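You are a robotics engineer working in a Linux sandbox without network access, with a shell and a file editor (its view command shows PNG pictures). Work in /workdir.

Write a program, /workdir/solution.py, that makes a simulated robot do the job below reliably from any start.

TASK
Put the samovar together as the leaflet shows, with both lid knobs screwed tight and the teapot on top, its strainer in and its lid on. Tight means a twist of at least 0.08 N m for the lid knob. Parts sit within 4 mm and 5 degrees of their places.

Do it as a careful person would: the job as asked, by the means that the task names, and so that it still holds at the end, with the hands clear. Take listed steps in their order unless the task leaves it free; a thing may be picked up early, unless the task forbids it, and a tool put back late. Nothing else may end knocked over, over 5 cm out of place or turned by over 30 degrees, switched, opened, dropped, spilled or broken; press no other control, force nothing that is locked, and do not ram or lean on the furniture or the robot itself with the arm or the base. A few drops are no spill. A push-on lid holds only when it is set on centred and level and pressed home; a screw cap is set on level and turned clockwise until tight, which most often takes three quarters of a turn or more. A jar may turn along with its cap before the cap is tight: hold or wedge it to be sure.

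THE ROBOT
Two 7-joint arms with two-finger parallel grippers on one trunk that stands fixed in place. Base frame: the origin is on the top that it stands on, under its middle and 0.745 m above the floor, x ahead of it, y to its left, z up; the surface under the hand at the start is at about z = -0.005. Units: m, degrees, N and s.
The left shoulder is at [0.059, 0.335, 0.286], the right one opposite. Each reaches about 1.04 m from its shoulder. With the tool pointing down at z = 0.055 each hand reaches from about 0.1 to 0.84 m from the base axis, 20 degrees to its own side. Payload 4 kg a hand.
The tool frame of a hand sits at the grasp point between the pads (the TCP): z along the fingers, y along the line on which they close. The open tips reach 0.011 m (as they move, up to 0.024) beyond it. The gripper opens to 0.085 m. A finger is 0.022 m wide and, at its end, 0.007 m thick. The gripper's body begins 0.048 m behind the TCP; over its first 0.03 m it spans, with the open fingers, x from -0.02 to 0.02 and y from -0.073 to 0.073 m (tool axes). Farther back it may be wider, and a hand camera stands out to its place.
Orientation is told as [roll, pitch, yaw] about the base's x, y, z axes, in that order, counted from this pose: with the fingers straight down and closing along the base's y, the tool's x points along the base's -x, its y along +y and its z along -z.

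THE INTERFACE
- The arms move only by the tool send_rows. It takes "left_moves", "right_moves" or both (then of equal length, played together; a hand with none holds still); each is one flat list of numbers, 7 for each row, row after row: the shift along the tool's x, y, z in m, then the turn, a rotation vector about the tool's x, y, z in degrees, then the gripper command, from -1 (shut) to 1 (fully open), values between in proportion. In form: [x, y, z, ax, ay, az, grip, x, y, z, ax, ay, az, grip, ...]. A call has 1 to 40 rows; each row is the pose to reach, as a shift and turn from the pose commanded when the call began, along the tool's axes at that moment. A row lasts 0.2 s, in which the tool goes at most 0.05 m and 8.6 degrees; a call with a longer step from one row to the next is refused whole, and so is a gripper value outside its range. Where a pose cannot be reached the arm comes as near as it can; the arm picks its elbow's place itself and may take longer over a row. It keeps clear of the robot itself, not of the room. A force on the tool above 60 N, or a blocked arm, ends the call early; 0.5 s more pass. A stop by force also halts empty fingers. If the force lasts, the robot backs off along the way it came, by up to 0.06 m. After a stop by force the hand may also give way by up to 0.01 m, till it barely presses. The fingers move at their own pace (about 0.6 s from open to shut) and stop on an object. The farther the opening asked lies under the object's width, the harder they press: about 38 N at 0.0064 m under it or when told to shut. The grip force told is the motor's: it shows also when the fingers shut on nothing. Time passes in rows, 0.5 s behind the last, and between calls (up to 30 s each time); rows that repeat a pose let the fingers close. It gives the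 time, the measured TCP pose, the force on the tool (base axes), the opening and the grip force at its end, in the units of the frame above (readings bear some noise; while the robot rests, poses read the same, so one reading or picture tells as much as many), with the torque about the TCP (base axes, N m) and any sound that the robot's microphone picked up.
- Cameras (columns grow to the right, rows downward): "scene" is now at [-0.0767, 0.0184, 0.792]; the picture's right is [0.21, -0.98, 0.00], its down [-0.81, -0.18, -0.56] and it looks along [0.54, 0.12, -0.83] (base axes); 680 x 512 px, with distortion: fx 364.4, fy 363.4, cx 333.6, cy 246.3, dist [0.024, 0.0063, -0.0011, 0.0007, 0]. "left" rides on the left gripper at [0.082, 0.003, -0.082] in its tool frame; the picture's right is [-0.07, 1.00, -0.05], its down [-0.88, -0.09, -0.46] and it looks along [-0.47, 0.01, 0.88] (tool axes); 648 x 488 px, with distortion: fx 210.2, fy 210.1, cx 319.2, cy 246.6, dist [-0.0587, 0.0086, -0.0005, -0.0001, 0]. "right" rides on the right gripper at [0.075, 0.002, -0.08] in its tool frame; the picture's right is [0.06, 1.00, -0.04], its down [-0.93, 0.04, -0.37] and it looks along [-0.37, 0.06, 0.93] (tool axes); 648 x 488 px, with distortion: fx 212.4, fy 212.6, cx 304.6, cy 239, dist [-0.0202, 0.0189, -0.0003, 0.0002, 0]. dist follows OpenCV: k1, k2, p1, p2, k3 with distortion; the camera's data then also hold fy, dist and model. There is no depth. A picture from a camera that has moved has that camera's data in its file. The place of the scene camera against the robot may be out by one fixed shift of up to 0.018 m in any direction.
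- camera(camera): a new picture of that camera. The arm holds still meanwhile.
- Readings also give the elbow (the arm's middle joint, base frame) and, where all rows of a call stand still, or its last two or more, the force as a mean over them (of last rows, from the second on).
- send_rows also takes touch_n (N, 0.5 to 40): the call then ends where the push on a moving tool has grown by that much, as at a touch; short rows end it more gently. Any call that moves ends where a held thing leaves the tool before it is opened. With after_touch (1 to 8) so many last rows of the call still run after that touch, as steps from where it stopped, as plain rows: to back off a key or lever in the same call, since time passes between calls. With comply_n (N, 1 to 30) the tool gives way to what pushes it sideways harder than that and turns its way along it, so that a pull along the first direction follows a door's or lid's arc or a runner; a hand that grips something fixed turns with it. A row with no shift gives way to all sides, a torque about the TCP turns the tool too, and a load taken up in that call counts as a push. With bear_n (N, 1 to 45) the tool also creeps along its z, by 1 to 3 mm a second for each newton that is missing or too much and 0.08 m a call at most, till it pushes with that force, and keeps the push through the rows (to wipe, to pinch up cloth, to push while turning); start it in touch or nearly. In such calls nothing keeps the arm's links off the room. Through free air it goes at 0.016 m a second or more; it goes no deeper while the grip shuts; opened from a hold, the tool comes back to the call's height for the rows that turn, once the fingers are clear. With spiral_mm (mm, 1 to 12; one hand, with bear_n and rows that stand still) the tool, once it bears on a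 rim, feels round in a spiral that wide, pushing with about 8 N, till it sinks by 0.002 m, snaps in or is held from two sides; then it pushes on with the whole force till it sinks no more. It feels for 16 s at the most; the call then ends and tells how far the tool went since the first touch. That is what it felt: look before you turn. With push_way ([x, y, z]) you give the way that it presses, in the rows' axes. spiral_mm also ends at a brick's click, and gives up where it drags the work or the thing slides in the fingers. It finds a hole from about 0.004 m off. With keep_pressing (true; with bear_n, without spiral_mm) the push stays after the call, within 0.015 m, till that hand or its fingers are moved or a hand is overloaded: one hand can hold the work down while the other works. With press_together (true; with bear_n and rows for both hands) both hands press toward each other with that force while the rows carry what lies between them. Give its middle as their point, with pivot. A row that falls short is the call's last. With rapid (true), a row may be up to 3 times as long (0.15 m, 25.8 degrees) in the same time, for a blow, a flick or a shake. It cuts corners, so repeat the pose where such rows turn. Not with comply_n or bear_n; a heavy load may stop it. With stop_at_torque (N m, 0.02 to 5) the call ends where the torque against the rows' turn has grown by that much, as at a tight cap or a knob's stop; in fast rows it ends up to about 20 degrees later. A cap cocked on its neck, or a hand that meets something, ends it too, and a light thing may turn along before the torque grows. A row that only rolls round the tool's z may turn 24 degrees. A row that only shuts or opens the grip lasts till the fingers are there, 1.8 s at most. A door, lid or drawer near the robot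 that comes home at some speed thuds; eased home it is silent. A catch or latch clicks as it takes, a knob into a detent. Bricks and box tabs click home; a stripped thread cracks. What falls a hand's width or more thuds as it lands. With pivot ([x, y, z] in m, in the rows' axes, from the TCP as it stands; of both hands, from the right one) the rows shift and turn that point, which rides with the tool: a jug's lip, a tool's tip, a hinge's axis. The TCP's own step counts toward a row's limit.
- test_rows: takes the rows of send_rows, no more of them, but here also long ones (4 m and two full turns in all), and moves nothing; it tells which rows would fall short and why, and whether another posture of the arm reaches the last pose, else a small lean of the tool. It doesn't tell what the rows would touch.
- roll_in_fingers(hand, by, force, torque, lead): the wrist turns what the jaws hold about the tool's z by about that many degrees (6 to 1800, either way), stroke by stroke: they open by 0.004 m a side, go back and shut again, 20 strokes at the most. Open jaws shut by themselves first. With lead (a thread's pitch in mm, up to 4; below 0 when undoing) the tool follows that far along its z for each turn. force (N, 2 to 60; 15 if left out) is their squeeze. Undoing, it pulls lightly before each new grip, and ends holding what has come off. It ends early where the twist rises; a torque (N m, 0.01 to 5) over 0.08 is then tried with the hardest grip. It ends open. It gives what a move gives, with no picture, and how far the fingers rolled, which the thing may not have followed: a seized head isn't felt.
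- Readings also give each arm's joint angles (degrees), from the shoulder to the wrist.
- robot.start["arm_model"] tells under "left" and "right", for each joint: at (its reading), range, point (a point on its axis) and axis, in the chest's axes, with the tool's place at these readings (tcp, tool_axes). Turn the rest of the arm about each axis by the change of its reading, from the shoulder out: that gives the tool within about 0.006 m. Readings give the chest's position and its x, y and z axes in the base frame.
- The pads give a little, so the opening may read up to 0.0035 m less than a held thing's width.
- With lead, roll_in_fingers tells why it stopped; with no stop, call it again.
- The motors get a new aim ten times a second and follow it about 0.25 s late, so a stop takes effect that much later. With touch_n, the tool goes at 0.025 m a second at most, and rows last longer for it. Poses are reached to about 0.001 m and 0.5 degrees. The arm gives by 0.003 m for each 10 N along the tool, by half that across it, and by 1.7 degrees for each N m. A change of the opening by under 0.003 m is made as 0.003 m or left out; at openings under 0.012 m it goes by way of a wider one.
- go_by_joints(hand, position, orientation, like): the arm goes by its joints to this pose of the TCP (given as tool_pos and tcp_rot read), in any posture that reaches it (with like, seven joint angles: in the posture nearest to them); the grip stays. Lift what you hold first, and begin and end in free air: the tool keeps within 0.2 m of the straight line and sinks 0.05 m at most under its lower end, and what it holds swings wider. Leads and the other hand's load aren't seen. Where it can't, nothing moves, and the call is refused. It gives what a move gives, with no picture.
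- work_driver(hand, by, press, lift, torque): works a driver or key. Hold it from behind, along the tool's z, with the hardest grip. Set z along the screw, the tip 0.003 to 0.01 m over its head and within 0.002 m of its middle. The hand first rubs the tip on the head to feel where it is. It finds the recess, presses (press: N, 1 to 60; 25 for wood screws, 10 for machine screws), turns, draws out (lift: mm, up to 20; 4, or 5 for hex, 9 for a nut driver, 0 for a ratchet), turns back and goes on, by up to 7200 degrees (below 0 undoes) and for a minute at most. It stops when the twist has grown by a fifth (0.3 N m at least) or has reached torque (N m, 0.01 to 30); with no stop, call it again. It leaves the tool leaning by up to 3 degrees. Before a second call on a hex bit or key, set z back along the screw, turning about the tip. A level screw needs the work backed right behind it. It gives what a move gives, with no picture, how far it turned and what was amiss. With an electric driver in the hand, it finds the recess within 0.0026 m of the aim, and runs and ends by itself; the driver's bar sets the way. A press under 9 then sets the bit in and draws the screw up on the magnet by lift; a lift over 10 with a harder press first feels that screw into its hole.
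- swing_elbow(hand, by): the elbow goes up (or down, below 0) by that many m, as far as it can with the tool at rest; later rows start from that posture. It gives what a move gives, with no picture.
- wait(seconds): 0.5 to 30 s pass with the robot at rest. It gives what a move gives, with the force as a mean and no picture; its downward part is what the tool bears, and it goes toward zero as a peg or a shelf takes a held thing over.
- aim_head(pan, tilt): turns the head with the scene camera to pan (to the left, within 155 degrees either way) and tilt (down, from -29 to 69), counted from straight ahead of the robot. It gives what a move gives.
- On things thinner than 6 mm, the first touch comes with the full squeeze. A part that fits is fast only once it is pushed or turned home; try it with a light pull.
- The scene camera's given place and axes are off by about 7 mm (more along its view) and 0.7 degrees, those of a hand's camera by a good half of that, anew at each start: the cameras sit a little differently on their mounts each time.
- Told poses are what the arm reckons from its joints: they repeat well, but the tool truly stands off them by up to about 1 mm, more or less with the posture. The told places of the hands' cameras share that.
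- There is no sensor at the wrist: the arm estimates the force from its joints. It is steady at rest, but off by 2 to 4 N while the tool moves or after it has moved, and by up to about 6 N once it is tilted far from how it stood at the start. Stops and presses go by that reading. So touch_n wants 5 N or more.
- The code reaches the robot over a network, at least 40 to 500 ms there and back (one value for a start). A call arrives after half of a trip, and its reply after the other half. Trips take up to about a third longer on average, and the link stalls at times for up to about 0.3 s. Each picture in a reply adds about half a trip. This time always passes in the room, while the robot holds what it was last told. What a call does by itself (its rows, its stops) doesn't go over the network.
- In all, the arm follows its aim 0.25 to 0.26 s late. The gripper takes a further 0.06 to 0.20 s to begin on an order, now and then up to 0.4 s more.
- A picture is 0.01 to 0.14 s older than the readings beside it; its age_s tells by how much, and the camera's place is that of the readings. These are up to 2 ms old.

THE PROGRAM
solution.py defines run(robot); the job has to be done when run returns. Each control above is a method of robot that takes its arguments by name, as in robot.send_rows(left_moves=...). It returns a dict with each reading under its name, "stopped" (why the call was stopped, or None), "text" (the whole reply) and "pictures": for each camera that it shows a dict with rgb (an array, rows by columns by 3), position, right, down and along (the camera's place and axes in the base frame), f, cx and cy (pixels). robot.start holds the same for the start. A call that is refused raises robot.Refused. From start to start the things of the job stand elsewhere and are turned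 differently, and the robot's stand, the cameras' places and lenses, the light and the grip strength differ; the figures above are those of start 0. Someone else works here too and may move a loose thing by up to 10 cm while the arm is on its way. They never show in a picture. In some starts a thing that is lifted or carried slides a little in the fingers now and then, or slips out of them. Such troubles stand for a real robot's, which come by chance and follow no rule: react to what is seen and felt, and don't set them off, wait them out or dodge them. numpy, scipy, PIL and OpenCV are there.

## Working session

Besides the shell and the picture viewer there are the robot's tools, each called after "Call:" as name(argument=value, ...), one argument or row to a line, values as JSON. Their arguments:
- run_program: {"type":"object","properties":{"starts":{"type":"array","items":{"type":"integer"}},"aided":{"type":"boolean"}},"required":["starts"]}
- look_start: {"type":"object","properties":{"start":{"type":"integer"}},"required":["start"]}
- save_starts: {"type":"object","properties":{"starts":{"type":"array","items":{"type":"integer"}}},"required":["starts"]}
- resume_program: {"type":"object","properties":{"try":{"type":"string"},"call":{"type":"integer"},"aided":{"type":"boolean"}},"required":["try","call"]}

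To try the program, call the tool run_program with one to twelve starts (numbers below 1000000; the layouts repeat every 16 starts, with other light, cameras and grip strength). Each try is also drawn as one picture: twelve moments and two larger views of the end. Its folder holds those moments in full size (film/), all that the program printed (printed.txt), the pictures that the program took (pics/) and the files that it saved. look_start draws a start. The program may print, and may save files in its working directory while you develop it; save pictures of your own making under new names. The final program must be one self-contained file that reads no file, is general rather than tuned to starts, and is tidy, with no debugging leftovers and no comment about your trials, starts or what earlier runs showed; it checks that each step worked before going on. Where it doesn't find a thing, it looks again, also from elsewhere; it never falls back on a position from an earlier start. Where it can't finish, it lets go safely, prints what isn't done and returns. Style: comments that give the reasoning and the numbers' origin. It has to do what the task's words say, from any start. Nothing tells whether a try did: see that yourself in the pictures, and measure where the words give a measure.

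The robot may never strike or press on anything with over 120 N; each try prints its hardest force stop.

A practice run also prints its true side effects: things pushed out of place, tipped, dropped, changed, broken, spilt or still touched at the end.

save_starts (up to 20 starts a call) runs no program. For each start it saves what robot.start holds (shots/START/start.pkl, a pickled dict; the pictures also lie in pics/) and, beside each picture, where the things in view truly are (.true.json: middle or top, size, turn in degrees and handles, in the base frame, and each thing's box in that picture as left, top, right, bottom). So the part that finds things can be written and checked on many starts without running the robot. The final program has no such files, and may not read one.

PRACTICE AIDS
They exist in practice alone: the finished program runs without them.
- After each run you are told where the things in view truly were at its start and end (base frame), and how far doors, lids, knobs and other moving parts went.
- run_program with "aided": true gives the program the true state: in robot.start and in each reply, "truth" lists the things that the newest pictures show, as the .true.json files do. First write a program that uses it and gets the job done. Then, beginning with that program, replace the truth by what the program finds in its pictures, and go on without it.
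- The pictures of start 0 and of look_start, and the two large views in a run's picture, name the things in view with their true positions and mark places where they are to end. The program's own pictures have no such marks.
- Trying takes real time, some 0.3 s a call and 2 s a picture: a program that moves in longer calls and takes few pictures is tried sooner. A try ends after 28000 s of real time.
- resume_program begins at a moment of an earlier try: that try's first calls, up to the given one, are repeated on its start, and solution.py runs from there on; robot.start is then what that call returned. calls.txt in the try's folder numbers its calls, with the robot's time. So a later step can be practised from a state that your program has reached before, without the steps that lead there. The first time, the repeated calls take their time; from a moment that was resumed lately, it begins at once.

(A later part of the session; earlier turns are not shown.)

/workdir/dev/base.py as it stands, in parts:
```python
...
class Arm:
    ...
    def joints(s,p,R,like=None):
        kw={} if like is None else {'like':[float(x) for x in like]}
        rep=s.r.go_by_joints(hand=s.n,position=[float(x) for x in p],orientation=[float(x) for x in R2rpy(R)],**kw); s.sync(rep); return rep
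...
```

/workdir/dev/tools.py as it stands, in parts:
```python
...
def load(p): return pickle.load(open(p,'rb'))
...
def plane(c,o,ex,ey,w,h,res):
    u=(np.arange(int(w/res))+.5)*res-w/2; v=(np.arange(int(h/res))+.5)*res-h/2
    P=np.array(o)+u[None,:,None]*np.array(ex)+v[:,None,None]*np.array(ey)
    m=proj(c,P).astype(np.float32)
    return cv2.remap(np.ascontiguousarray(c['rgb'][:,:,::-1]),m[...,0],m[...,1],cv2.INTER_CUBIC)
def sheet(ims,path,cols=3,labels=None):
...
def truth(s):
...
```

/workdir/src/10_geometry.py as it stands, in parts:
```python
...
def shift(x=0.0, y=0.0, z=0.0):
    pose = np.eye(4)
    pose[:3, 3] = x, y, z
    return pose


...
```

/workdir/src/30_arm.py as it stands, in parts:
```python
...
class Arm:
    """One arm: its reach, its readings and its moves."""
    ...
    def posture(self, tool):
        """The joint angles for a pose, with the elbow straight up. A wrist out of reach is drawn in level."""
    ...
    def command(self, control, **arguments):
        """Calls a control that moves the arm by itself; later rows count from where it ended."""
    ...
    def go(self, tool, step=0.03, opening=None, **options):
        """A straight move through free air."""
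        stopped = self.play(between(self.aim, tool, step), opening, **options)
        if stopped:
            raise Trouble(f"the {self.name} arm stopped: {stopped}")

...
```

Call:
run_program(
  starts=[12,13,14,15],
  aided=true,
)

```text
start 12: the program ran to its end; ended at 72 s after 29 calls; force stops 0; side effects: none; picture: runs/017_start12/film.png
truly, at the start (base frame, m): tap handle middle [0.411, 0.274, 0.041], turned -112.0 degrees; samovar lid middle [0.572, -0.154, 0.027], turned 114.0 degrees; samovar crown middle [0.319, 0.223, 0.034], turned -81.0 degrees; dotted teapot middle [0.193, 0.08, 0.045], turned 155.0 degrees; tea strainer middle [0.307, 0.351, 0.028], turned -7.0 degrees; teapot lid middle [0.728, -0.057, 0.023], turned 72.0 degrees; lid knob middle [0.54, 0.105, 0.021], turned 149.0 degrees; lid knob middle [0.744, -0.243, 0.012], turned 91.0 degrees; samovar body middle [0.42, 0.008, 0.089], turned 137.0 degrees; blue board middle [0.436, 0.026, 0.004], turned 137.0 degrees; wooden block middle [0.432, 0.174, 0.019], turned -133.0 degrees
truly, at the end (base frame, m): tap handle middle [0.411, 0.274, 0.041], turned -112.0 degrees; samovar lid middle [0.572, -0.154, 0.027], turned 114.0 degrees; samovar crown middle [0.319, 0.223, 0.034], turned -81.0 degrees; dotted teapot middle [0.193, 0.08, 0.045], turned 155.0 degrees; tea strainer middle [0.307, 0.351, 0.028], turned -7.0 degrees; teapot lid middle [0.728, -0.057, 0.023], turned 72.0 degrees; lid knob middle [0.54, 0.105, 0.021], turned 149.0 degrees; lid knob middle [0.744, -0.243, 0.012], turned 91.0 degrees; gherkin middle [0.034, -0.55, 0.167], turned -93.0 degrees; gherkin middle [0.019, -0.525, 0.169], turned -53.0 degrees; open gherkin jar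 middle [0.013, -0.545, 0.179], turned -133.0 degrees; gherkin middle [-0.007, -0.539, 0.17], turned -13.0 degrees; samovar leaflet middle [0.399, -0.378, 0.132], turned 126.0 degrees
.3 [0.2997, -0.5799, 0.4005] [-0.1, 0.2, 135.0] F [0.8, -2.4, 0.2] T [0.23, 0.04, -0.13] w 0.0853 0.1 q [ 2  4 54 86 -4 91  7] None {}
left -0.25 pull 0.0 [ 0.4987 -0.0425  0.325 ] [-40.  15.   0.  96.   0.  35.  -0.]
 left t 20.8 [0.4987, -0.0427, 0.3259] [0.0, 34.0, 139.6] F [1.7, -0.3, -0.9] T [0.13, 0.33, 0.11] w 0.0853 0.1 q [ 86  22  64  97 -39  43  33] None {}
left -0.08 pull 0.03 [0.5772 0.1338 0.325 ] [ -4.  48.   0.  42. -34. 109. 109.]
 left t 24.7 [0.5766, 0.1339, 0.3252] [4.4, 37.8, 62.2] F [0.7, 0.9, -0.8] T [-0.03, 0.18, -0.04] w 0.0853 0.1 q [ 10  48  19  42 -46 113 115] None {}
left 0 pull 0.0 [0.3907 0.0173 0.3463] [ -50.   21.    0.   74.   10.   87. -153.]
 left t 32.7 [0.3908, 0.0178, 0.347] [7.7, 6.7, -77.3] F [0.0, 0.3, -0.3] T [-0.05, -0.11, 0.02] w 0.0853 0.0 q [  93   43   92   76  -35   98 -112] None {}
left 0.08 pull 0.0 [ 0.2601 -0.0534  0.325 ] [ -82.   32.    0.   72.   29.  101. -124.]
 left t 35.5 [0.2592, -0.0532, 0.3251] [-4.8, 37.8, -140.7] F [-0.5, 0.5, -0.4] T [0.03, -0.08, 0.01] w 0.0853 0.0 q [115  43  67  73  -2  94 -94] None {}
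left 0.25 pull 0.0 [0.2969 0.1662 0.3453] [-35.  -2.   0. 101.  -0.  82.   0.]
 left t 39.0 [0.2961, 0.1672, 0.3455] [0.1, -2.1, 145.4] F [0.9, 1.4, 0.2] T [-0.05, 0.01, 0.1] w 0.0853 0.1 q [ 88  -5  51 102   3  83  -4] None {}
right -0.25 pull 0.0 [ 0.4693 -0.1941  0.325 ] [ 18.  -4.   0. 117.  -0.  33.   0.]
 right t 46.3 [0.4687, -0.1938, 0.3248] [-0.1, 34.1, -161.8] F [-0.2, -3.3, -1.3] T [0.43, 0.01, 0.25] w 0.0853 0.1 q [ 40  -5  20 118   4  33  -4] None {}
right -0.08 pull 0.0 [0.3853 0.1121 0.325 ] [ 71.  47.   0.  43. -33. 108. 110.]
 right t 49.9 [0.3847, 0.1121, 0.3245] [4.6, 37.6, 137.0] F [0.6, -2.9, 0.0] T [0.34, 0.19, 0.23] w 0.0853 0.0 q [ 84  49  39  44   8 103 -97] None {}
right 0 pull 0.0 [ 0.4386 -0.0201  0.3463] [  33.   26.    0.   67.   10.   90. -152.]
 right t 57.8 [0.4385, -0.0209, 0.3471] [7.7, 6.6, 4.9] F [-1.5, 0.3, -2.2] T [-0.06, -0.16, 0.0] w 0.0853 0.0 q [ 19  28 -25  66   1  89 143] None {}
right 0.08 pull 0.0 [ 0.5123 -0.0358  0.325 ] [  16.   46.    0.   46.   33.  108. -111.]
 right t 60.5 [0.5125, -0.0356, 0.3251] [-4.9, 37.5, -49.9] F [-0.7, -0.1, 0.5] T [-0.08, 0.0, -0.01] w 0.0853 0.1 q [ 10  47 -16  45 -23 105 106] None {}
right 0.25 pull 0.03 [0.2612 0.2183 0.3453] [ 70.  43.   0.  36.  -0. 103.   0.]
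 right t 64.0 [0.261, 0.218, 0.346] [0.2, -2.2, -110.2] F [1.2, -2.4, -0.6] T [0.27, 0.13, 0.06] w 0.0853 0.0 q [ 72  43   6  36  -4 104   2] None {}

start 13: the program ran to its end; ended at 60 s after 26 calls; force stops 0; side effects: none; picture: runs/017_start13/film.png
truly, at the start (base frame, m): tap handle middle [0.647, 0.037, 0.038], turned 71.0 degrees; samovar lid middle [0.588, -0.155, 0.024], turned 146.0 degrees; samovar crown middle [0.338, 0.276, 0.031], turned 81.0 degrees; dotted teapot middle [0.171, 0.115, 0.042], turned 126.0 degrees; tea strainer middle [0.497, 0.146, 0.026], turned -88.0 degrees; teapot lid middle [0.252, 0.344, 0.021], turned -141.0 degrees; lid knob middle [0.683, -0.012, 0.018], turned -118.0 degrees; lid knob middle [0.756, -0.123, 0.018], turned -166.0 degrees; samovar body middle [0.423, 0.003, 0.086], turned 139.0 degrees; wooden block middle [0.429, 0.17, 0.016], turned -131.0 degrees; blue board middle [0.439, 0.021, 0.002], turned 139.0 degrees
truly, at the end (base frame, m): tap handle middle [0.647, 0.037, 0.038], turned 71.0 degrees; samovar lid middle [0.588, -0.155, 0.024], turned 146.0 degrees; samovar crown middle [0.338, 0.276, 0.031], turned 81.0 degrees; dotted teapot middle [0.171, 0.115, 0.042], turned 126.0 degrees; tea strainer middle [0.497, 0.146, 0.026], turned -88.0 degrees; teapot lid middle [0.252, 0.344, 0.021], turned -141.0 degrees; lid knob middle [0.683, -0.012, 0.018], turned -118.0 degrees; lid knob middle [0.756, -0.123, 0.018], turned -166.0 degrees; open gherkin jar middle [0.038, -0.565, 0.176], turned -131.0 degrees; samovar leaflet middle [0.492, -0.416, 0.13], turned 140.0 degrees
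 left t 6.7 [0.3, 0.58, 0.4006] [0.1, 0.1, -134.8] F [1.4, -2.3, -0.9] T [0.3, 0.26, 0.16] w 0.0853 0.1 q [ 81  -5 126  86   4  91  -1] None {}
 right t 14.0 [0.3, -0.58, 0.3998] [-0.1, 0.0, 135.0] F [2.3, 1.9, 1.4] T [-0.14, 0.52, 0.05] w 0.0853 0.0 q [-15   4  35  86  -2  91   5] None {}
left -0.25 pull 0.0 [ 0.5066 -0.0422  0.325 ] [-40.  16.   0.  95.  -0.  36.   0.]
 left t 19.4 [0.5066, -0.0419, 0.3244] [-0.1, 34.0, 140.4] F [0.2, -0.8, -1.0] T [0.06, 0.18, -0.01] w 0.0853 0.0 q [173 -25 116  96  42  43 -32] None {}
left -0.08 pull 0.03 [0.5818 0.131  0.325 ] [ -4.  49.   0.  40. -34. 110. 108.]
 left t 22.8 [0.5814, 0.1319, 0.3256] [4.1, 37.7, 62.4] F [-1.6, -0.2, -0.7] T [-0.17, -0.25, 0.17] w 0.0853 0.0 q [163 -66  89  42  34 108  78] None {}
left 0 pull 0.0 [0.3936 0.0125 0.3443] [ -50.   22.    0.   73.   10.   87. -153.]
the left arm stopped: the arm fell short
left 0.08 pull 0.0 [ 0.2597 -0.0591  0.325 ] [ -82.   32.    0.   71.   29.  101. -124.]
the left arm stopped: the arm fell short
left 0.25 pull 0.0 [0.2927 0.1528 0.3433] [-37.  -1.   0. 101.  -0.  82.   0.]
 left t 29.5 [0.2922, 0.1526, 0.3426] [0.0, -1.6, 142.9] F [0.8, -0.3, -1.3] T [0.02, 0.04, -0.12] w 0.0853 0.1 q [145 -35  66 103  31  94 -45] None {}
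right -0.25 pull 0.0 [ 0.478  -0.1923  0.325 ] [ 18.  -3.   0. 116.  -0.  33.   0.]
 right t 36.6 [0.4781, -0.1922, 0.3249] [0.2, 34.1, -161.7] F [-0.6, -1.8, -0.9] T [0.17, -0.18, -0.02] w 0.0853 0.0 q [ 18  -3   0 116   0  32   0] None {}
right -0.08 pull 0.0 [0.3916 0.1103 0.325 ] [ 70.  48.   0.  42. -34. 109. 110.]
 right t 39.9 [0.391, 0.1111, 0.3242] [4.5, 37.9, 136.1] F [-1.2, -0.5, 0.8] T [0.04, -0.01, 0.2] w 0.0853 0.1 q [  79   49   25   43   17  105 -102] None {}
right 0 pull 0.0 [ 0.4411 -0.0251  0.3443] [  32.   26.    0.   67.   10.   89. -152.]
 right t 47.5 [0.4405, -0.0243, 0.3443] [7.6, 6.5, 4.6] F [1.4, 1.1, -1.0] T [0.0, 0.39, 0.01] w 0.0853 0.0 q [ 11  30 -39  66   9  89 138] None {}
right 0.08 pull 0.0 [ 0.5123 -0.0442  0.325 ] [  15.   45.    0.   47.   33.  107. -112.]
 right t 50.0 [0.5121, -0.0437, 0.3249] [-4.7, 37.6, -50.5] F [1.1, 1.8, -2.5] T [0.28, 0.49, 0.12] w 0.0853 0.1 q [  4  48 -31  47 -13 103 101] None {}
right 0.25 pull 0.0 [0.2688 0.2349 0.3433] [ 70.  47.   0.  28.  -0. 107.   0.]
 right t 53.2 [0.2687, 0.2353, 0.3437] [0.2, -2.0, -110.2] F [1.2, 0.5, -2.0] T [0.03, 0.21, 0.01] w 0.0853 0.0 q [ 68  48  -6  27   4 107  -1] None {}

start 14: the program ran to its end; ended at 76 s after 29 calls; force stops 0; side effects: none; picture: runs/017_start14/film.png
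truly, at the start (base frame, m): tap handle middle [0.588, 0.079, 0.035], turned -134.0 degrees; samovar lid middle [0.547, -0.178, 0.021], turned 95.0 degrees; samovar crown middle [0.252, 0.196, 0.028], turned 56.0 degrees; dotted teapot middle [0.161, 0.109, 0.039], turned -47.0 degrees; tea strainer middle [0.738, -0.11, 0.022], turned -179.0 degrees; teapot lid middle [0.19, 0.314, 0.017], turned -145.0 degrees; lid knob middle [0.472, 0.167, 0.015], turned 4.0 degrees; lid knob middle [0.555, 0.103, 0.015], turned -164.0 degrees; samovar body middle [0.399, 0.019, 0.083], turned 139.0 degrees; wooden block middle [0.405, 0.185, 0.013], turned -131.0 degrees; blue board middle [0.415, 0.037, -0.002], turned 139.0 degrees; samovar leaflet middle [0.461, -0.414, 0.127], turned 147.0 degrees
truly, at the end (base frame, m): tap handle middle [0.588, 0.079, 0.035], turned -134.0 degrees; samovar lid middle [0.547, -0.178, 0.021], turned 95.0 degrees; samovar crown middle [0.252, 0.196, 0.028], turned 56.0 degrees; dotted teapot middle [0.161, 0.109, 0.039], turned -47.0 degrees; tea strainer middle [0.738, -0.11, 0.022], turned -179.0 degrees; teapot lid middle [0.19, 0.314, 0.017], turned -145.0 degrees; lid knob middle [0.472, 0.167, 0.015], turned 4.0 degrees; lid knob middle [0.555, 0.103, 0.015], turned -164.0 degrees; gherkin middle [0.037, -0.556, 0.161], turned -91.0 degrees; gherkin middle [0.021, -0.531, 0.163], turned -51.0 degrees; open gherkin jar middle [0.017, -0.551, 0.173], turned -131.0 degrees; gherkin middle [0.013, -0.572, 0.16], turned -131.0 degrees; gherkin middle [-0.003, -0.547, 0.164], turned -11.0 degrees; samovar leaflet middle [0.461, -0.414, 0.127], turned 147.0 degrees
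4006] [-0.1, -0.2, 134.9] F [0.5, 0.0, -1.1] T [-0.11, 0.05, 0.06] w 0.0853 0.1 q [-22   4  28  85  -2  91   4] None {}
left -0.25 pull 0.0 [ 0.4831 -0.0256  0.325 ] [-40.  12.   0. 100.  -0.  34.   0.]
 left t 20.6 [0.4824, -0.0262, 0.3251] [-0.1, 34.1, 139.9] F [-0.3, 0.3, -3.3] T [-0.21, -0.38, -0.1] w 0.0853 0.1 q [ 13  15 -34  99  18  36 -15] None {}
left -0.08 pull 0.0 [0.5818 0.1273 0.325 ] [ -4.  49.   0.  39. -34. 110. 108.]
 left t 24.7 [0.5813, 0.1276, 0.3251] [4.4, 37.7, 62.3] F [0.1, 0.2, -0.8] T [-0.01, 0.01, -0.03] w 0.0853 0.1 q [-11  59 -64  38  12 105  88] None {}
left 0 pull 0.0 [0.3696 0.0288 0.3403] [ -51.   18.    0.   80.   10.   85. -154.]
 left t 33.3 [0.3692, 0.0291, 0.3405] [7.7, 6.7, -77.9] F [0.0, -0.5, 0.2] T [0.03, -0.18, -0.1] w 0.0853 0.0 q [  47   18   -6   79   12   85 -156] None {}
left 0.08 pull 0.0 [ 0.2348 -0.0423  0.325 ] [ -85.   30.    0.   76.   28.  101. -127.]
 left t 36.7 [0.2344, -0.0418, 0.325] [-4.6, 37.7, -141.2] F [0.7, -0.8, 0.1] T [-0.07, 0.05, 0.28] w 0.0853 0.1 q [  73   31  -20   75   35  105 -134] None {}
left 0.25 pull 0.0 [0.2684 0.1684 0.3393] [-38.  -5.   0. 105.  -0.  82.   0.]
 left t 40.9 [0.268, 0.1682, 0.339] [0.2, -1.8, 142.2] F [-1.2, -1.1, 0.6] T [0.21, -0.43, -0.08] w 0.0853 0.0 q [ 12  -5 -23 105  -2  82   3] None {}
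right -0.25 pull 0.0 [ 0.4561 -0.1822  0.325 ] [ 20.  -5.   0. 118.   0.  33.  -0.]
 right t 48.7 [0.4558, -0.1822, 0.3251] [0.0, 34.0, -159.4] F [-1.4, -0.8, 0.0] T [0.0, -0.23, 0.02] w 0.0853 0.1 q [ 12  -5  -7 118  -2  33   3] None {}
right -0.08 pull 0.0 [0.3604 0.1205 0.325 ] [ 74.  46.   0.  45. -33. 108. 111.]
 right t 52.8 [0.3604, 0.1199, 0.3249] [4.6, 37.5, 139.2] F [-2.5, -2.6, -0.6] T [0.0, -0.23, 0.41] w 0.0853 0.1 q [  80   46   19   46   21  104 -105] None {}
right 0 pull 0.0 [ 0.4196 -0.0089  0.3403] [  35.   25.    0.   69.   10.   88. -152.]
 right t 61.3 [0.4198, -0.0095, 0.341] [8.0, 6.6, 7.8] F [-0.6, 1.0, -0.6] T [-0.33, -0.09, 0.02] w 0.0853 0.1 q [ 10  31 -46  68  11  88 136] None {}
right 0.08 pull 0.0 [ 0.4947 -0.0204  0.325 ] [  18.   45.    0.   48.   33.  107. -112.]
 right t 64.4 [0.4954, -0.0213, 0.3249] [-4.8, 37.6, -47.3] F [2.7, 0.8, -1.5] T [-0.24, 0.28, 0.33] w 0.0853 0.1 q [  5  49 -37  47  -9 102  99] None {}
right 0.25 pull 0.0 [0.2422 0.2518 0.3393] [ 73.  49.   0.  24.  -0. 108.   0.]
 right t 68.1 [0.2423, 0.252, 0.3391] [0.2, -1.8, -107.4] F [0.1, 0.2, 0.1] T [-0.11, 0.05, 0.13] w 0.0853 0.1 q [ 70  49 -10  25   8 108  -2] None {}

start 15: the program ran to its end; ended at 65 s after 29 calls; force stops 0; side effects: none; picture: runs/017_start15/film.png
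truly, at the start (base frame, m): tap handle middle [0.528, 0.117, 0.03], turned -104.0 degrees; samovar lid middle [0.56, -0.231, 0.025], turned 162.0 degrees; samovar crown middle [0.357, 0.192, 0.032], turned -108.0 degrees; dotted teapot middle [0.147, 0.063, 0.043], turned 113.0 degrees; tea strainer middle [0.722, -0.101, 0.026], turned -73.0 degrees; teapot lid middle [0.242, 0.277, 0.021], turned -30.0 degrees; lid knob middle [0.63, -0.069, 0.019], turned -136.0 degrees; lid knob middle [0.575, 0.049, 0.019], turned -127.0 degrees; samovar body middle [0.414, -0.052, 0.087], turned 140.0 degrees; blue board middle [0.429, -0.033, 0.002], turned 140.0 degrees; samovar leaflet middle [0.455, -0.44, 0.13], turned 137.0 degrees; wooden block middle [0.417, 0.115, 0.017], turned -130.0 degrees
truly, at the end (base frame, m): tap handle middle [0.528, 0.117, 0.03], turned -104.0 degrees; samovar lid middle [0.56, -0.231, 0.025], turned 162.0 degrees; samovar crown middle [0.357, 0.192, 0.032], turned -108.0 degrees; dotted teapot middle [0.147, 0.063, 0.043], turned 113.0 degrees; tea strainer middle [0.722, -0.101, 0.026], turned -73.0 degrees; teapot lid middle [0.242, 0.277, 0.021], turned -30.0 degrees; lid knob middle [0.63, -0.069, 0.019], turned -136.0 degrees; lid knob middle [0.575, 0.049, 0.019], turned -127.0 degrees; gherkin middle [0.057, -0.629, 0.165], turned -90.0 degrees; gherkin middle [0.041, -0.604, 0.167], turned -50.0 degrees; open gherkin jar middle [0.036, -0.625, 0.177], turned -130.0 degrees; gherkin middle [0.032, -0.645, 0.164], turned -130.0 degrees; gherkin middle [0.016, -0.621, 0.168], turned -10.0 degrees; samovar leaflet middle [0.455, -0.44, 0.13], turned 137.0 degrees
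0.2988, -0.5804, 0.3993] [-0.4, 0.0, 134.6] F [1.1, 0.5, -0.5] T [0.07, 0.2, -0.05] w 0.0853 0.1 q [-36   4  12  85  -1  91   3] None {}
left -0.25 pull 0.0 [ 0.5054 -0.0861  0.325 ] [-43.  19.   0.  90.   0.  37.  -0.]
 left t 18.7 [0.5052, -0.086, 0.3248] [0.1, 34.0, 137.0] F [0.5, -3.3, -0.7] T [0.43, 0.15, 0.33] w 0.0853 0.0 q [45 19  2 90 -2 37  2] None {}
left -0.08 pull 0.06 [0.5636 0.0919 0.325 ] [ -8.  49.   0.  40. -34. 109. 109.]
 left t 22.0 [0.5634, 0.0922, 0.3242] [4.9, 37.6, 58.3] F [-0.2, -3.5, -1.8] T [0.27, 0.15, -0.1] w 0.0853 0.0 q [  0  51 -28  39 -14 106 100] None {}
left 0 pull 0.0 [ 0.383  -0.0372  0.3443] [ -55.   26.    0.   67.   10.   89. -152.]
 left t 29.3 [0.383, -0.0372, 0.3444] [8.0, 6.5, -83.1] F [1.0, -0.1, -0.6] T [0.12, 0.26, 0.08] w 0.0853 0.0 q [  71   27   27   68   -2   88 -142] None {}
left 0.08 pull 0.0 [ 0.2345 -0.0997  0.325 ] [ -87.   35.    0.   65.   30.  102. -121.]
 left t 32.0 [0.2349, -0.0998, 0.3243] [-4.5, 37.7, -147.3] F [0.9, -1.7, -1.4] T [0.31, 0.28, 0.44] w 0.0853 0.1 q [  95   36   15   66   24  100 -115] None {}
left 0.25 pull 0.0 [0.2726 0.0877 0.3433] [-49.   3.   0.  97.  -0.  82.   0.]
 left t 35.1 [0.2733, 0.0881, 0.3438] [0.1, -2.0, 131.1] F [1.7, -1.1, -0.6] T [-0.01, 0.34, 0.15] w 0.0853 0.1 q [52  3  4 97  0 82  1] None {}
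right -0.25 pull 0.0 [ 0.4674 -0.2309  0.325 ] [ 14.  -6.   0. 119.  -0.  33.   0.]
 right t 42.1 [0.4672, -0.2309, 0.3246] [0.1, 33.8, -166.2] F [2.4, -2.5, -0.3] T [0.09, 0.11, 0.41] w 0.0853 0.1 q [ -5  -6 -16 118  -5  33   5] None {}
right -0.08 pull 0.0 [0.3939 0.0653 0.325 ] [ 68.  42.   0.  52. -32. 106. 114.]
 right t 45.2 [0.3933, 0.0653, 0.3255] [4.4, 38.1, 131.5] F [2.9, -1.4, -0.8] T [0.14, 0.31, -0.12] w 0.0853 0.0 q [  69   42    4   53   30  105 -113] None {}
right 0 pull 0.0 [ 0.4279 -0.0792  0.3443] [  27.   20.    0.   76.   10.   86. -153.]
 right t 52.8 [0.428, -0.0797, 0.3439] [8.0, 6.5, 0.6] F [-1.2, -0.3, 0.1] T [0.03, -0.09, 0.03] w 0.0853 0.0 q [-10  32 -66  75  19  88 128] None {}
right 0.08 pull 0.0 [ 0.4947 -0.1065  0.325 ] [   9.   39.    0.   60.   31.  104. -118.]
 right t 55.1 [0.4946, -0.1075, 0.3246] [-4.9, 37.7, -53.7] F [-3.7, 0.3, -2.0] T [0.01, -0.22, -0.18] w 0.0853 0.1 q [-13  48 -53  58   0  97  96] None {}
right 0.25 pull 0.0 [0.2567 0.1773 0.3433] [69. 35.  0. 51. -0. 96.  0.]
 right t 58.0 [0.2568, 0.1774, 0.3436] [0.3, -2.0, -111.2] F [0.2, -0.8, -0.8] T [0.2, 0.08, 0.05] w 0.0853 0.1 q [ 58  37 -25  50  15  97  -9] None {}
```

```bash
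cd /workdir && head -8 runs/016_start11/calls.txt | cut -c1-150; cat > dev/e8.py <<'EOF'
def run(robot):
    a=Arm(robot,'left')
    def s(tag): print(tag,a.reply['t'],a.pose[:3,3],a.joints.round(),a.reply['stopped'])
    s('start')
    for k in range(2):
        q=a.posture(a.aim)*a.signs; print(q.round())
        a.command('go_by_joints',position=a.reply['left_tool_pos'],orientation=a.reply['left_tcp_rot'],like=q.tolist()); s('reset')
        a.go(shift(0.03,0,0)@a.aim); s('moved')
EOF
cat src/10_geometry.py src/30_arm.py dev/tmp_parts.py dev/e8.py > solution.py
cd dev && python3 -c "
from tools import *
for n in (12,):
    fs=sorted(glob.glob(f'../runs/01[67]_start{n}/v*.pkl'))
    sheet([cv2.resize(load(f)['rgb'][:,:,::-1],None,fx=.75,fy=.75,interpolation=cv2.INTER_AREA) for f in fs],'../tmp/a.png',cols=4)
"
```

```text
1 4.5 s send_rows
2 7.2 s send_rows
3 12.2 s send_rows
4 15.0 s send_rows
5 15.2 s camera
6 20.4 s send_rows
7 20.7 s camera
8 24.0 s send_rows
```

Call:
resume_program(
  try="016_start11",
  call=3,
)

```text
start 11: the program ran to its end; ended at 22 s after 4 calls; force stops 0; side effects: none; picture: runs/018_start11/film.png
truly, at the start (base frame, m): tap handle middle [0.525, 0.119, 0.038], turned -172.0 degrees; samovar lid middle [0.6, -0.2, 0.024], turned 57.0 degrees; samovar crown middle [0.382, 0.269, 0.031], turned 8.0 degrees; dotted teapot middle [0.223, 0.119, 0.042], turned 124.0 degrees; tea strainer middle [0.755, -0.141, 0.026], turned -130.0 degrees; teapot lid middle [0.279, 0.331, 0.021], turned 46.0 degrees; lid knob middle [0.664, 0.053, 0.012], turned 16.0 degrees; lid knob middle [0.704, -0.077, 0.019], turned 103.0 degrees; samovar body middle [0.425, -0.014, 0.086], turned 138.0 degrees; wooden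 block middle [0.434, 0.152, 0.016], turned -132.0 degrees; blue board middle [0.441, 0.003, 0.002], turned 138.0 degrees
truly, at the end (base frame, m): tap handle middle [0.525, 0.119, 0.038], turned -172.0 degrees; samovar lid middle [0.6, -0.2, 0.024], turned 57.0 degrees; samovar crown middle [0.382, 0.269, 0.031], turned 8.0 degrees; dotted teapot middle [0.223, 0.119, 0.042], turned 124.0 degrees; tea strainer middle [0.755, -0.141, 0.026], turned -130.0 degrees; teapot lid middle [0.279, 0.331, 0.021], turned 46.0 degrees; lid knob middle [0.664, 0.053, 0.012], turned 16.0 degrees; lid knob middle [0.704, -0.077, 0.019], turned 103.0 degrees; samovar leaflet middle [0.463, -0.447, 0.13], turned 143.0 degrees; gherkin middle [0.051, -0.581, 0.165], turned -92.0 degrees; gherkin middle [0.035, -0.556, 0.166], turned -52.0 degrees
start 12.2 [0.3003 0.58   0.3998] [ 83.  -5. 128.  86.   4.  90.  -0.] None
[-46.   4.   0.  85.  -0.  91.   1.]
reset 19.0 [0.3004 0.58   0.4001] [-38.   4.   9.  85.  -1.  90.   2.] None
moved 20.1 [0.3307 0.5805 0.4   ] [-36.   7.   8.  82.  -1.  91.  -1.] None
[-43.   7.   0.  82.   0.  91.  -2.]
reset 21.3 [0.3302 0.5806 0.4002] [-41.   7.   2.  82.  -0.  91.  -2.] None
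moved 22.3 [0.3606 0.5807 0.3995] [-39.  10.   1.  78.  -0.  92.  -5.] None
```

Call:
resume_program(
  try="016_start11",
  call=6,
)

```text
start 11: the program ran to its end; ended at 31 s after 4 calls; force stops 0; side effects: none; picture: runs/019_start11/film.png
truly, at the start (base frame, m): tap handle middle [0.525, 0.119, 0.038], turned -172.0 degrees; samovar lid middle [0.6, -0.2, 0.024], turned 57.0 degrees; samovar crown middle [0.382, 0.269, 0.031], turned 8.0 degrees; dotted teapot middle [0.223, 0.119, 0.042], turned 124.0 degrees; tea strainer middle [0.755, -0.141, 0.026], turned -130.0 degrees; teapot lid middle [0.279, 0.331, 0.021], turned 46.0 degrees; lid knob middle [0.664, 0.053, 0.012], turned 16.0 degrees; lid knob middle [0.704, -0.077, 0.019], turned 103.0 degrees; samovar body middle [0.425, -0.014, 0.086], turned 138.0 degrees; wooden block middle [0.434, 0.152, 0.016], turned -132.0 degrees; blue board middle [0.441, 0.003, 0.002], turned 138.0 degrees
truly, at the end (base frame, m): tap handle middle [0.525, 0.119, 0.038], turned -172.0 degrees; samovar lid middle [0.6, -0.2, 0.024], turned 57.0 degrees; samovar crown middle [0.382, 0.269, 0.031], turned 8.0 degrees; dotted teapot middle [0.223, 0.119, 0.042], turned 124.0 degrees; tea strainer middle [0.755, -0.141, 0.026], turned -130.0 degrees; teapot lid middle [0.279, 0.331, 0.021], turned 46.0 degrees; lid knob middle [0.664, 0.053, 0.012], turned 16.0 degrees; lid knob middle [0.704, -0.077, 0.019], turned 103.0 degrees; samovar body middle [0.425, -0.014, 0.086], turned 138.0 degrees; gherkin middle [0.051, -0.581, 0.165], turned -92.0 degrees; gherkin middle [0.035, -0.556, 0.166], turned -52.0 degrees; blue board middle [0.441, 0.003, 0.002], turned 138.0 degrees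; open gherkin jar middle [0.031, -0.576, 0.176], turned -132.0 degrees; gherkin middle [0.026, -0.596, 0.163], turned -132.0 degrees; gherkin middle [0.01, -0.571, 0.168], turned -12.0 degrees; samovar leaflet middle [0.463, -0.447, 0.13], turned 143.0 degrees
start 20.4 [ 0.5079 -0.0616  0.3254] [176. -28. 115.  94.  45.  45. -33.] None
[41. 17.  0. 92.  0. 36. -0.]
reset 27.3 [ 0.5082 -0.0616  0.3257] [42. 17.  0. 92.  0. 36. -0.] None
moved 28.5 [ 0.5382 -0.0621  0.3253] [38. 20. -1. 88. -2. 38.  4.] None
[39. 20.  0. 88. -1. 38.  3.]
reset 29.4 [ 0.5381 -0.0619  0.3256] [38. 20. -1. 88. -2. 38.  4.] None
moved 30.6 [ 0.5684 -0.0628  0.3247] [35. 24. -1. 83. -3. 40.  6.] None
```

View /workdir/tmp/a.png

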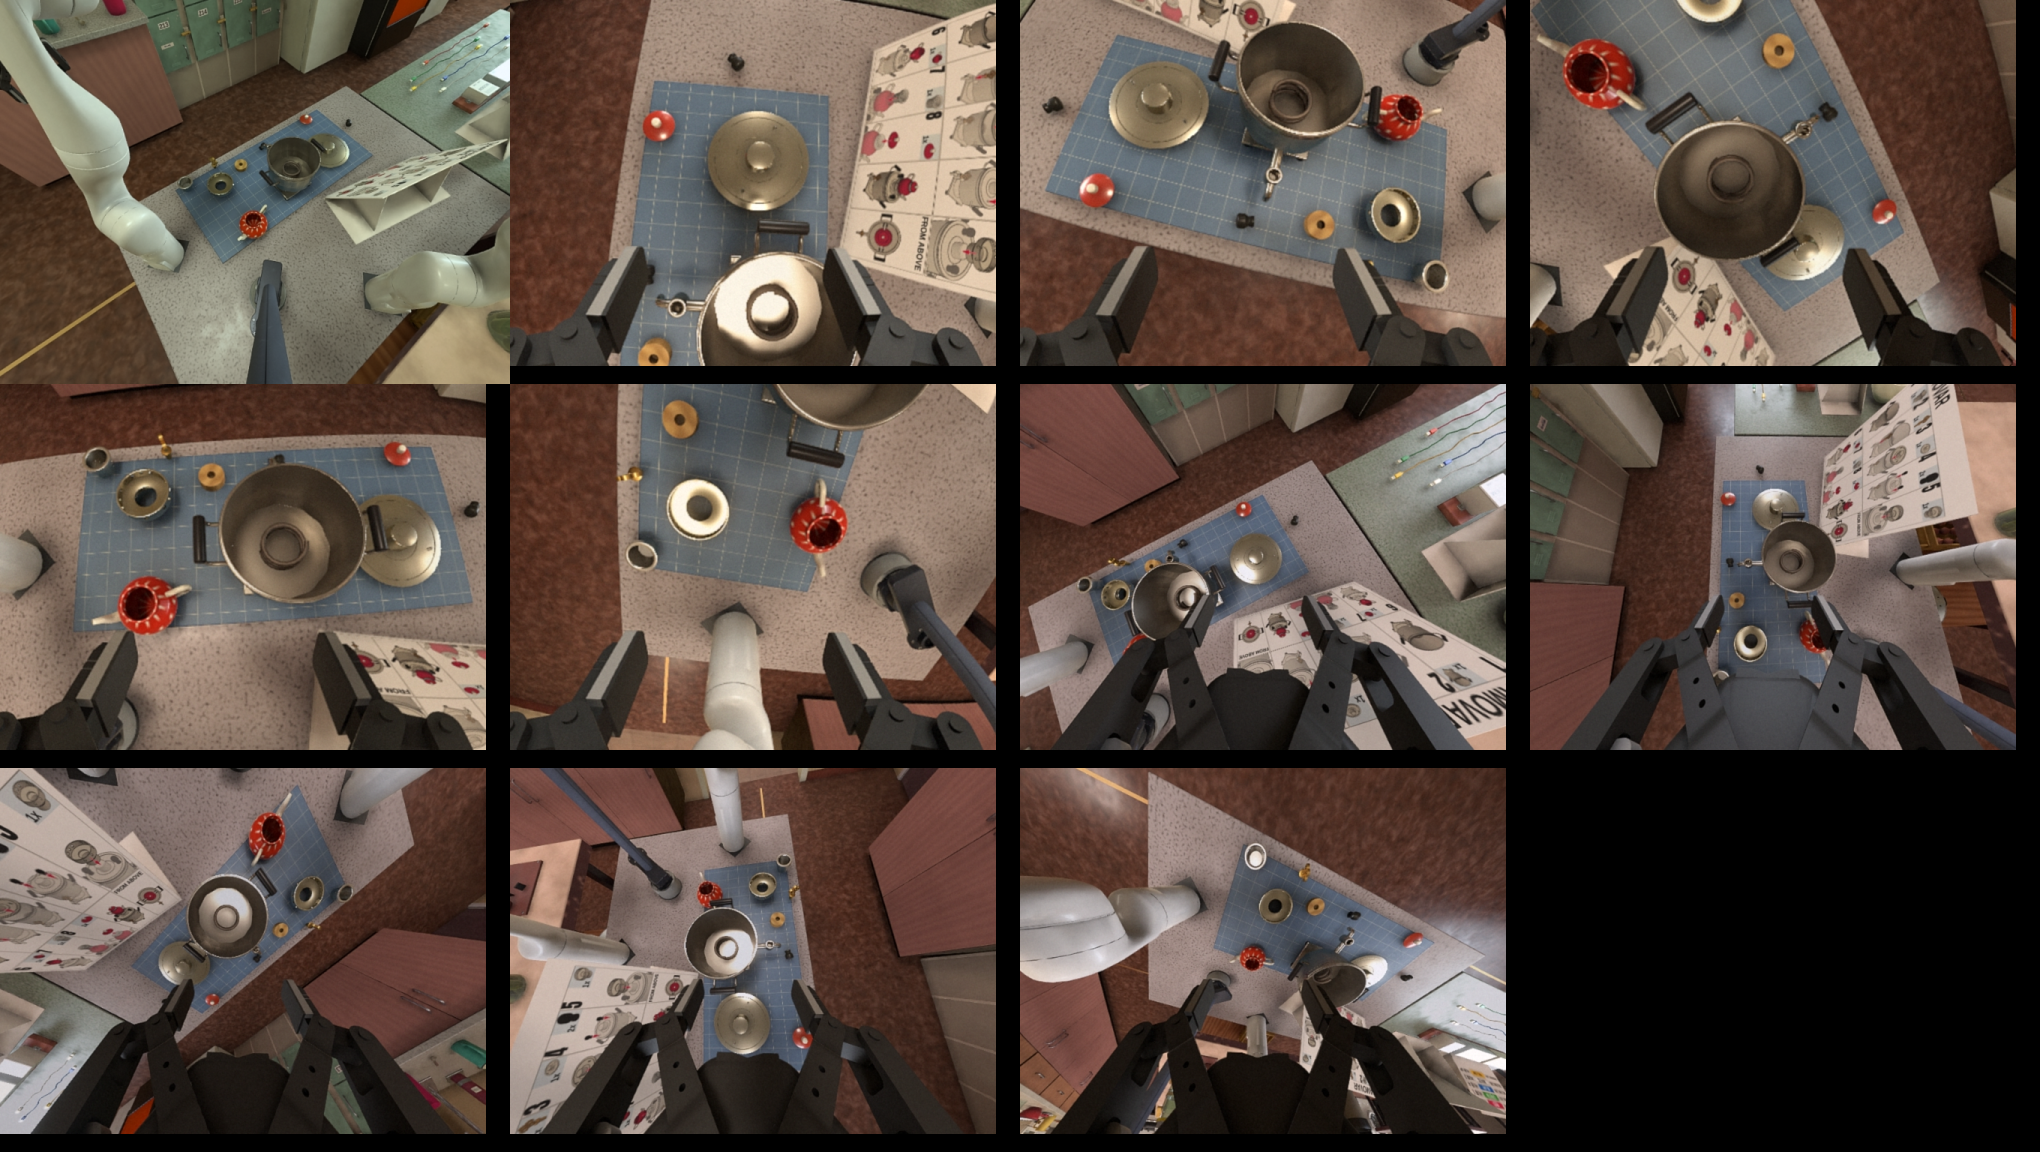

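```bash
cd /workdir && mkdir -p data && for n in $(seq 0 15); do ln -sfn $(ls -d /workdir/runs/01[67]_start$n) data/s$n; done; cd dev && python3 -c "
from tools import *
from scipy import ndimage,signal
ims=[]
for n,v in ((12,2),(12,9),(11,7),(7,0)):
    c=load(f'../data/s{n}/v{v:02d}.pkl'); b=truth(n)['blue board'][0]; a=np.radians(b['yaw']); ex=np.array([np.cos(a),np.sin(a),0]); ey=np.cross(ex,[0,0,1])
    im=plane(c,np.array(b['centre'])+[0,0,0.0045],ex,ey,0.8,0.4,0.001); ims.append(im)
    g=im[:,:,2].astype(float); blue=ndimage.gaussian_filter(im[:,:,0].astype(float)-g,3)>12
    for ax in (0,1):
        r=ndimage.gaussian_filter1d(g,1,axis=ax)-ndimage.gaussian_filter1d(g,3,axis=ax)
        p=(np.clip(r,-8,8)*blue).sum(1-ax); pk=signal.find_peaks(p,height=p.max()*0.25,distance=15)[0]; print(n,v,ax,pk-len(p)/2+.5)
sheet(ims,'../tmp/a.png',cols=2)
"
```

```text
12 2 0 [-152.5 -112.5   50.5   90.5]
12 2 1 [-342.5 -302.5 -261.5 -221.5 -181.5 -140.5]
12 9 0 [-139.5  -19.5   20.5   59.5   99.5  139.5]
12 9 1 [-299.5 -259.5 -220.5 -180.5 -140.5 -101.5  -60.5   57.5  138.5  176.5
  218.5  257.5  296.5  336.5]
11 7 0 [-145.5   16.5   56.5   96.5  136.5]
11 7 1 [-295.5 -255.5 -215.5 -175.5 -134.5  -94.5  -53.5   66.5  186.5  228.5
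  268.5  307.5  347.5]
7 0 0 [-139.5 -100.5  -61.5  -22.5   16.5   55.5   95.5  134.5]
7 0 1 [-15.5  25.5  63.5 102.5 140.5 179.5 219.5 257.5 297.5 336.5 351.5]
```

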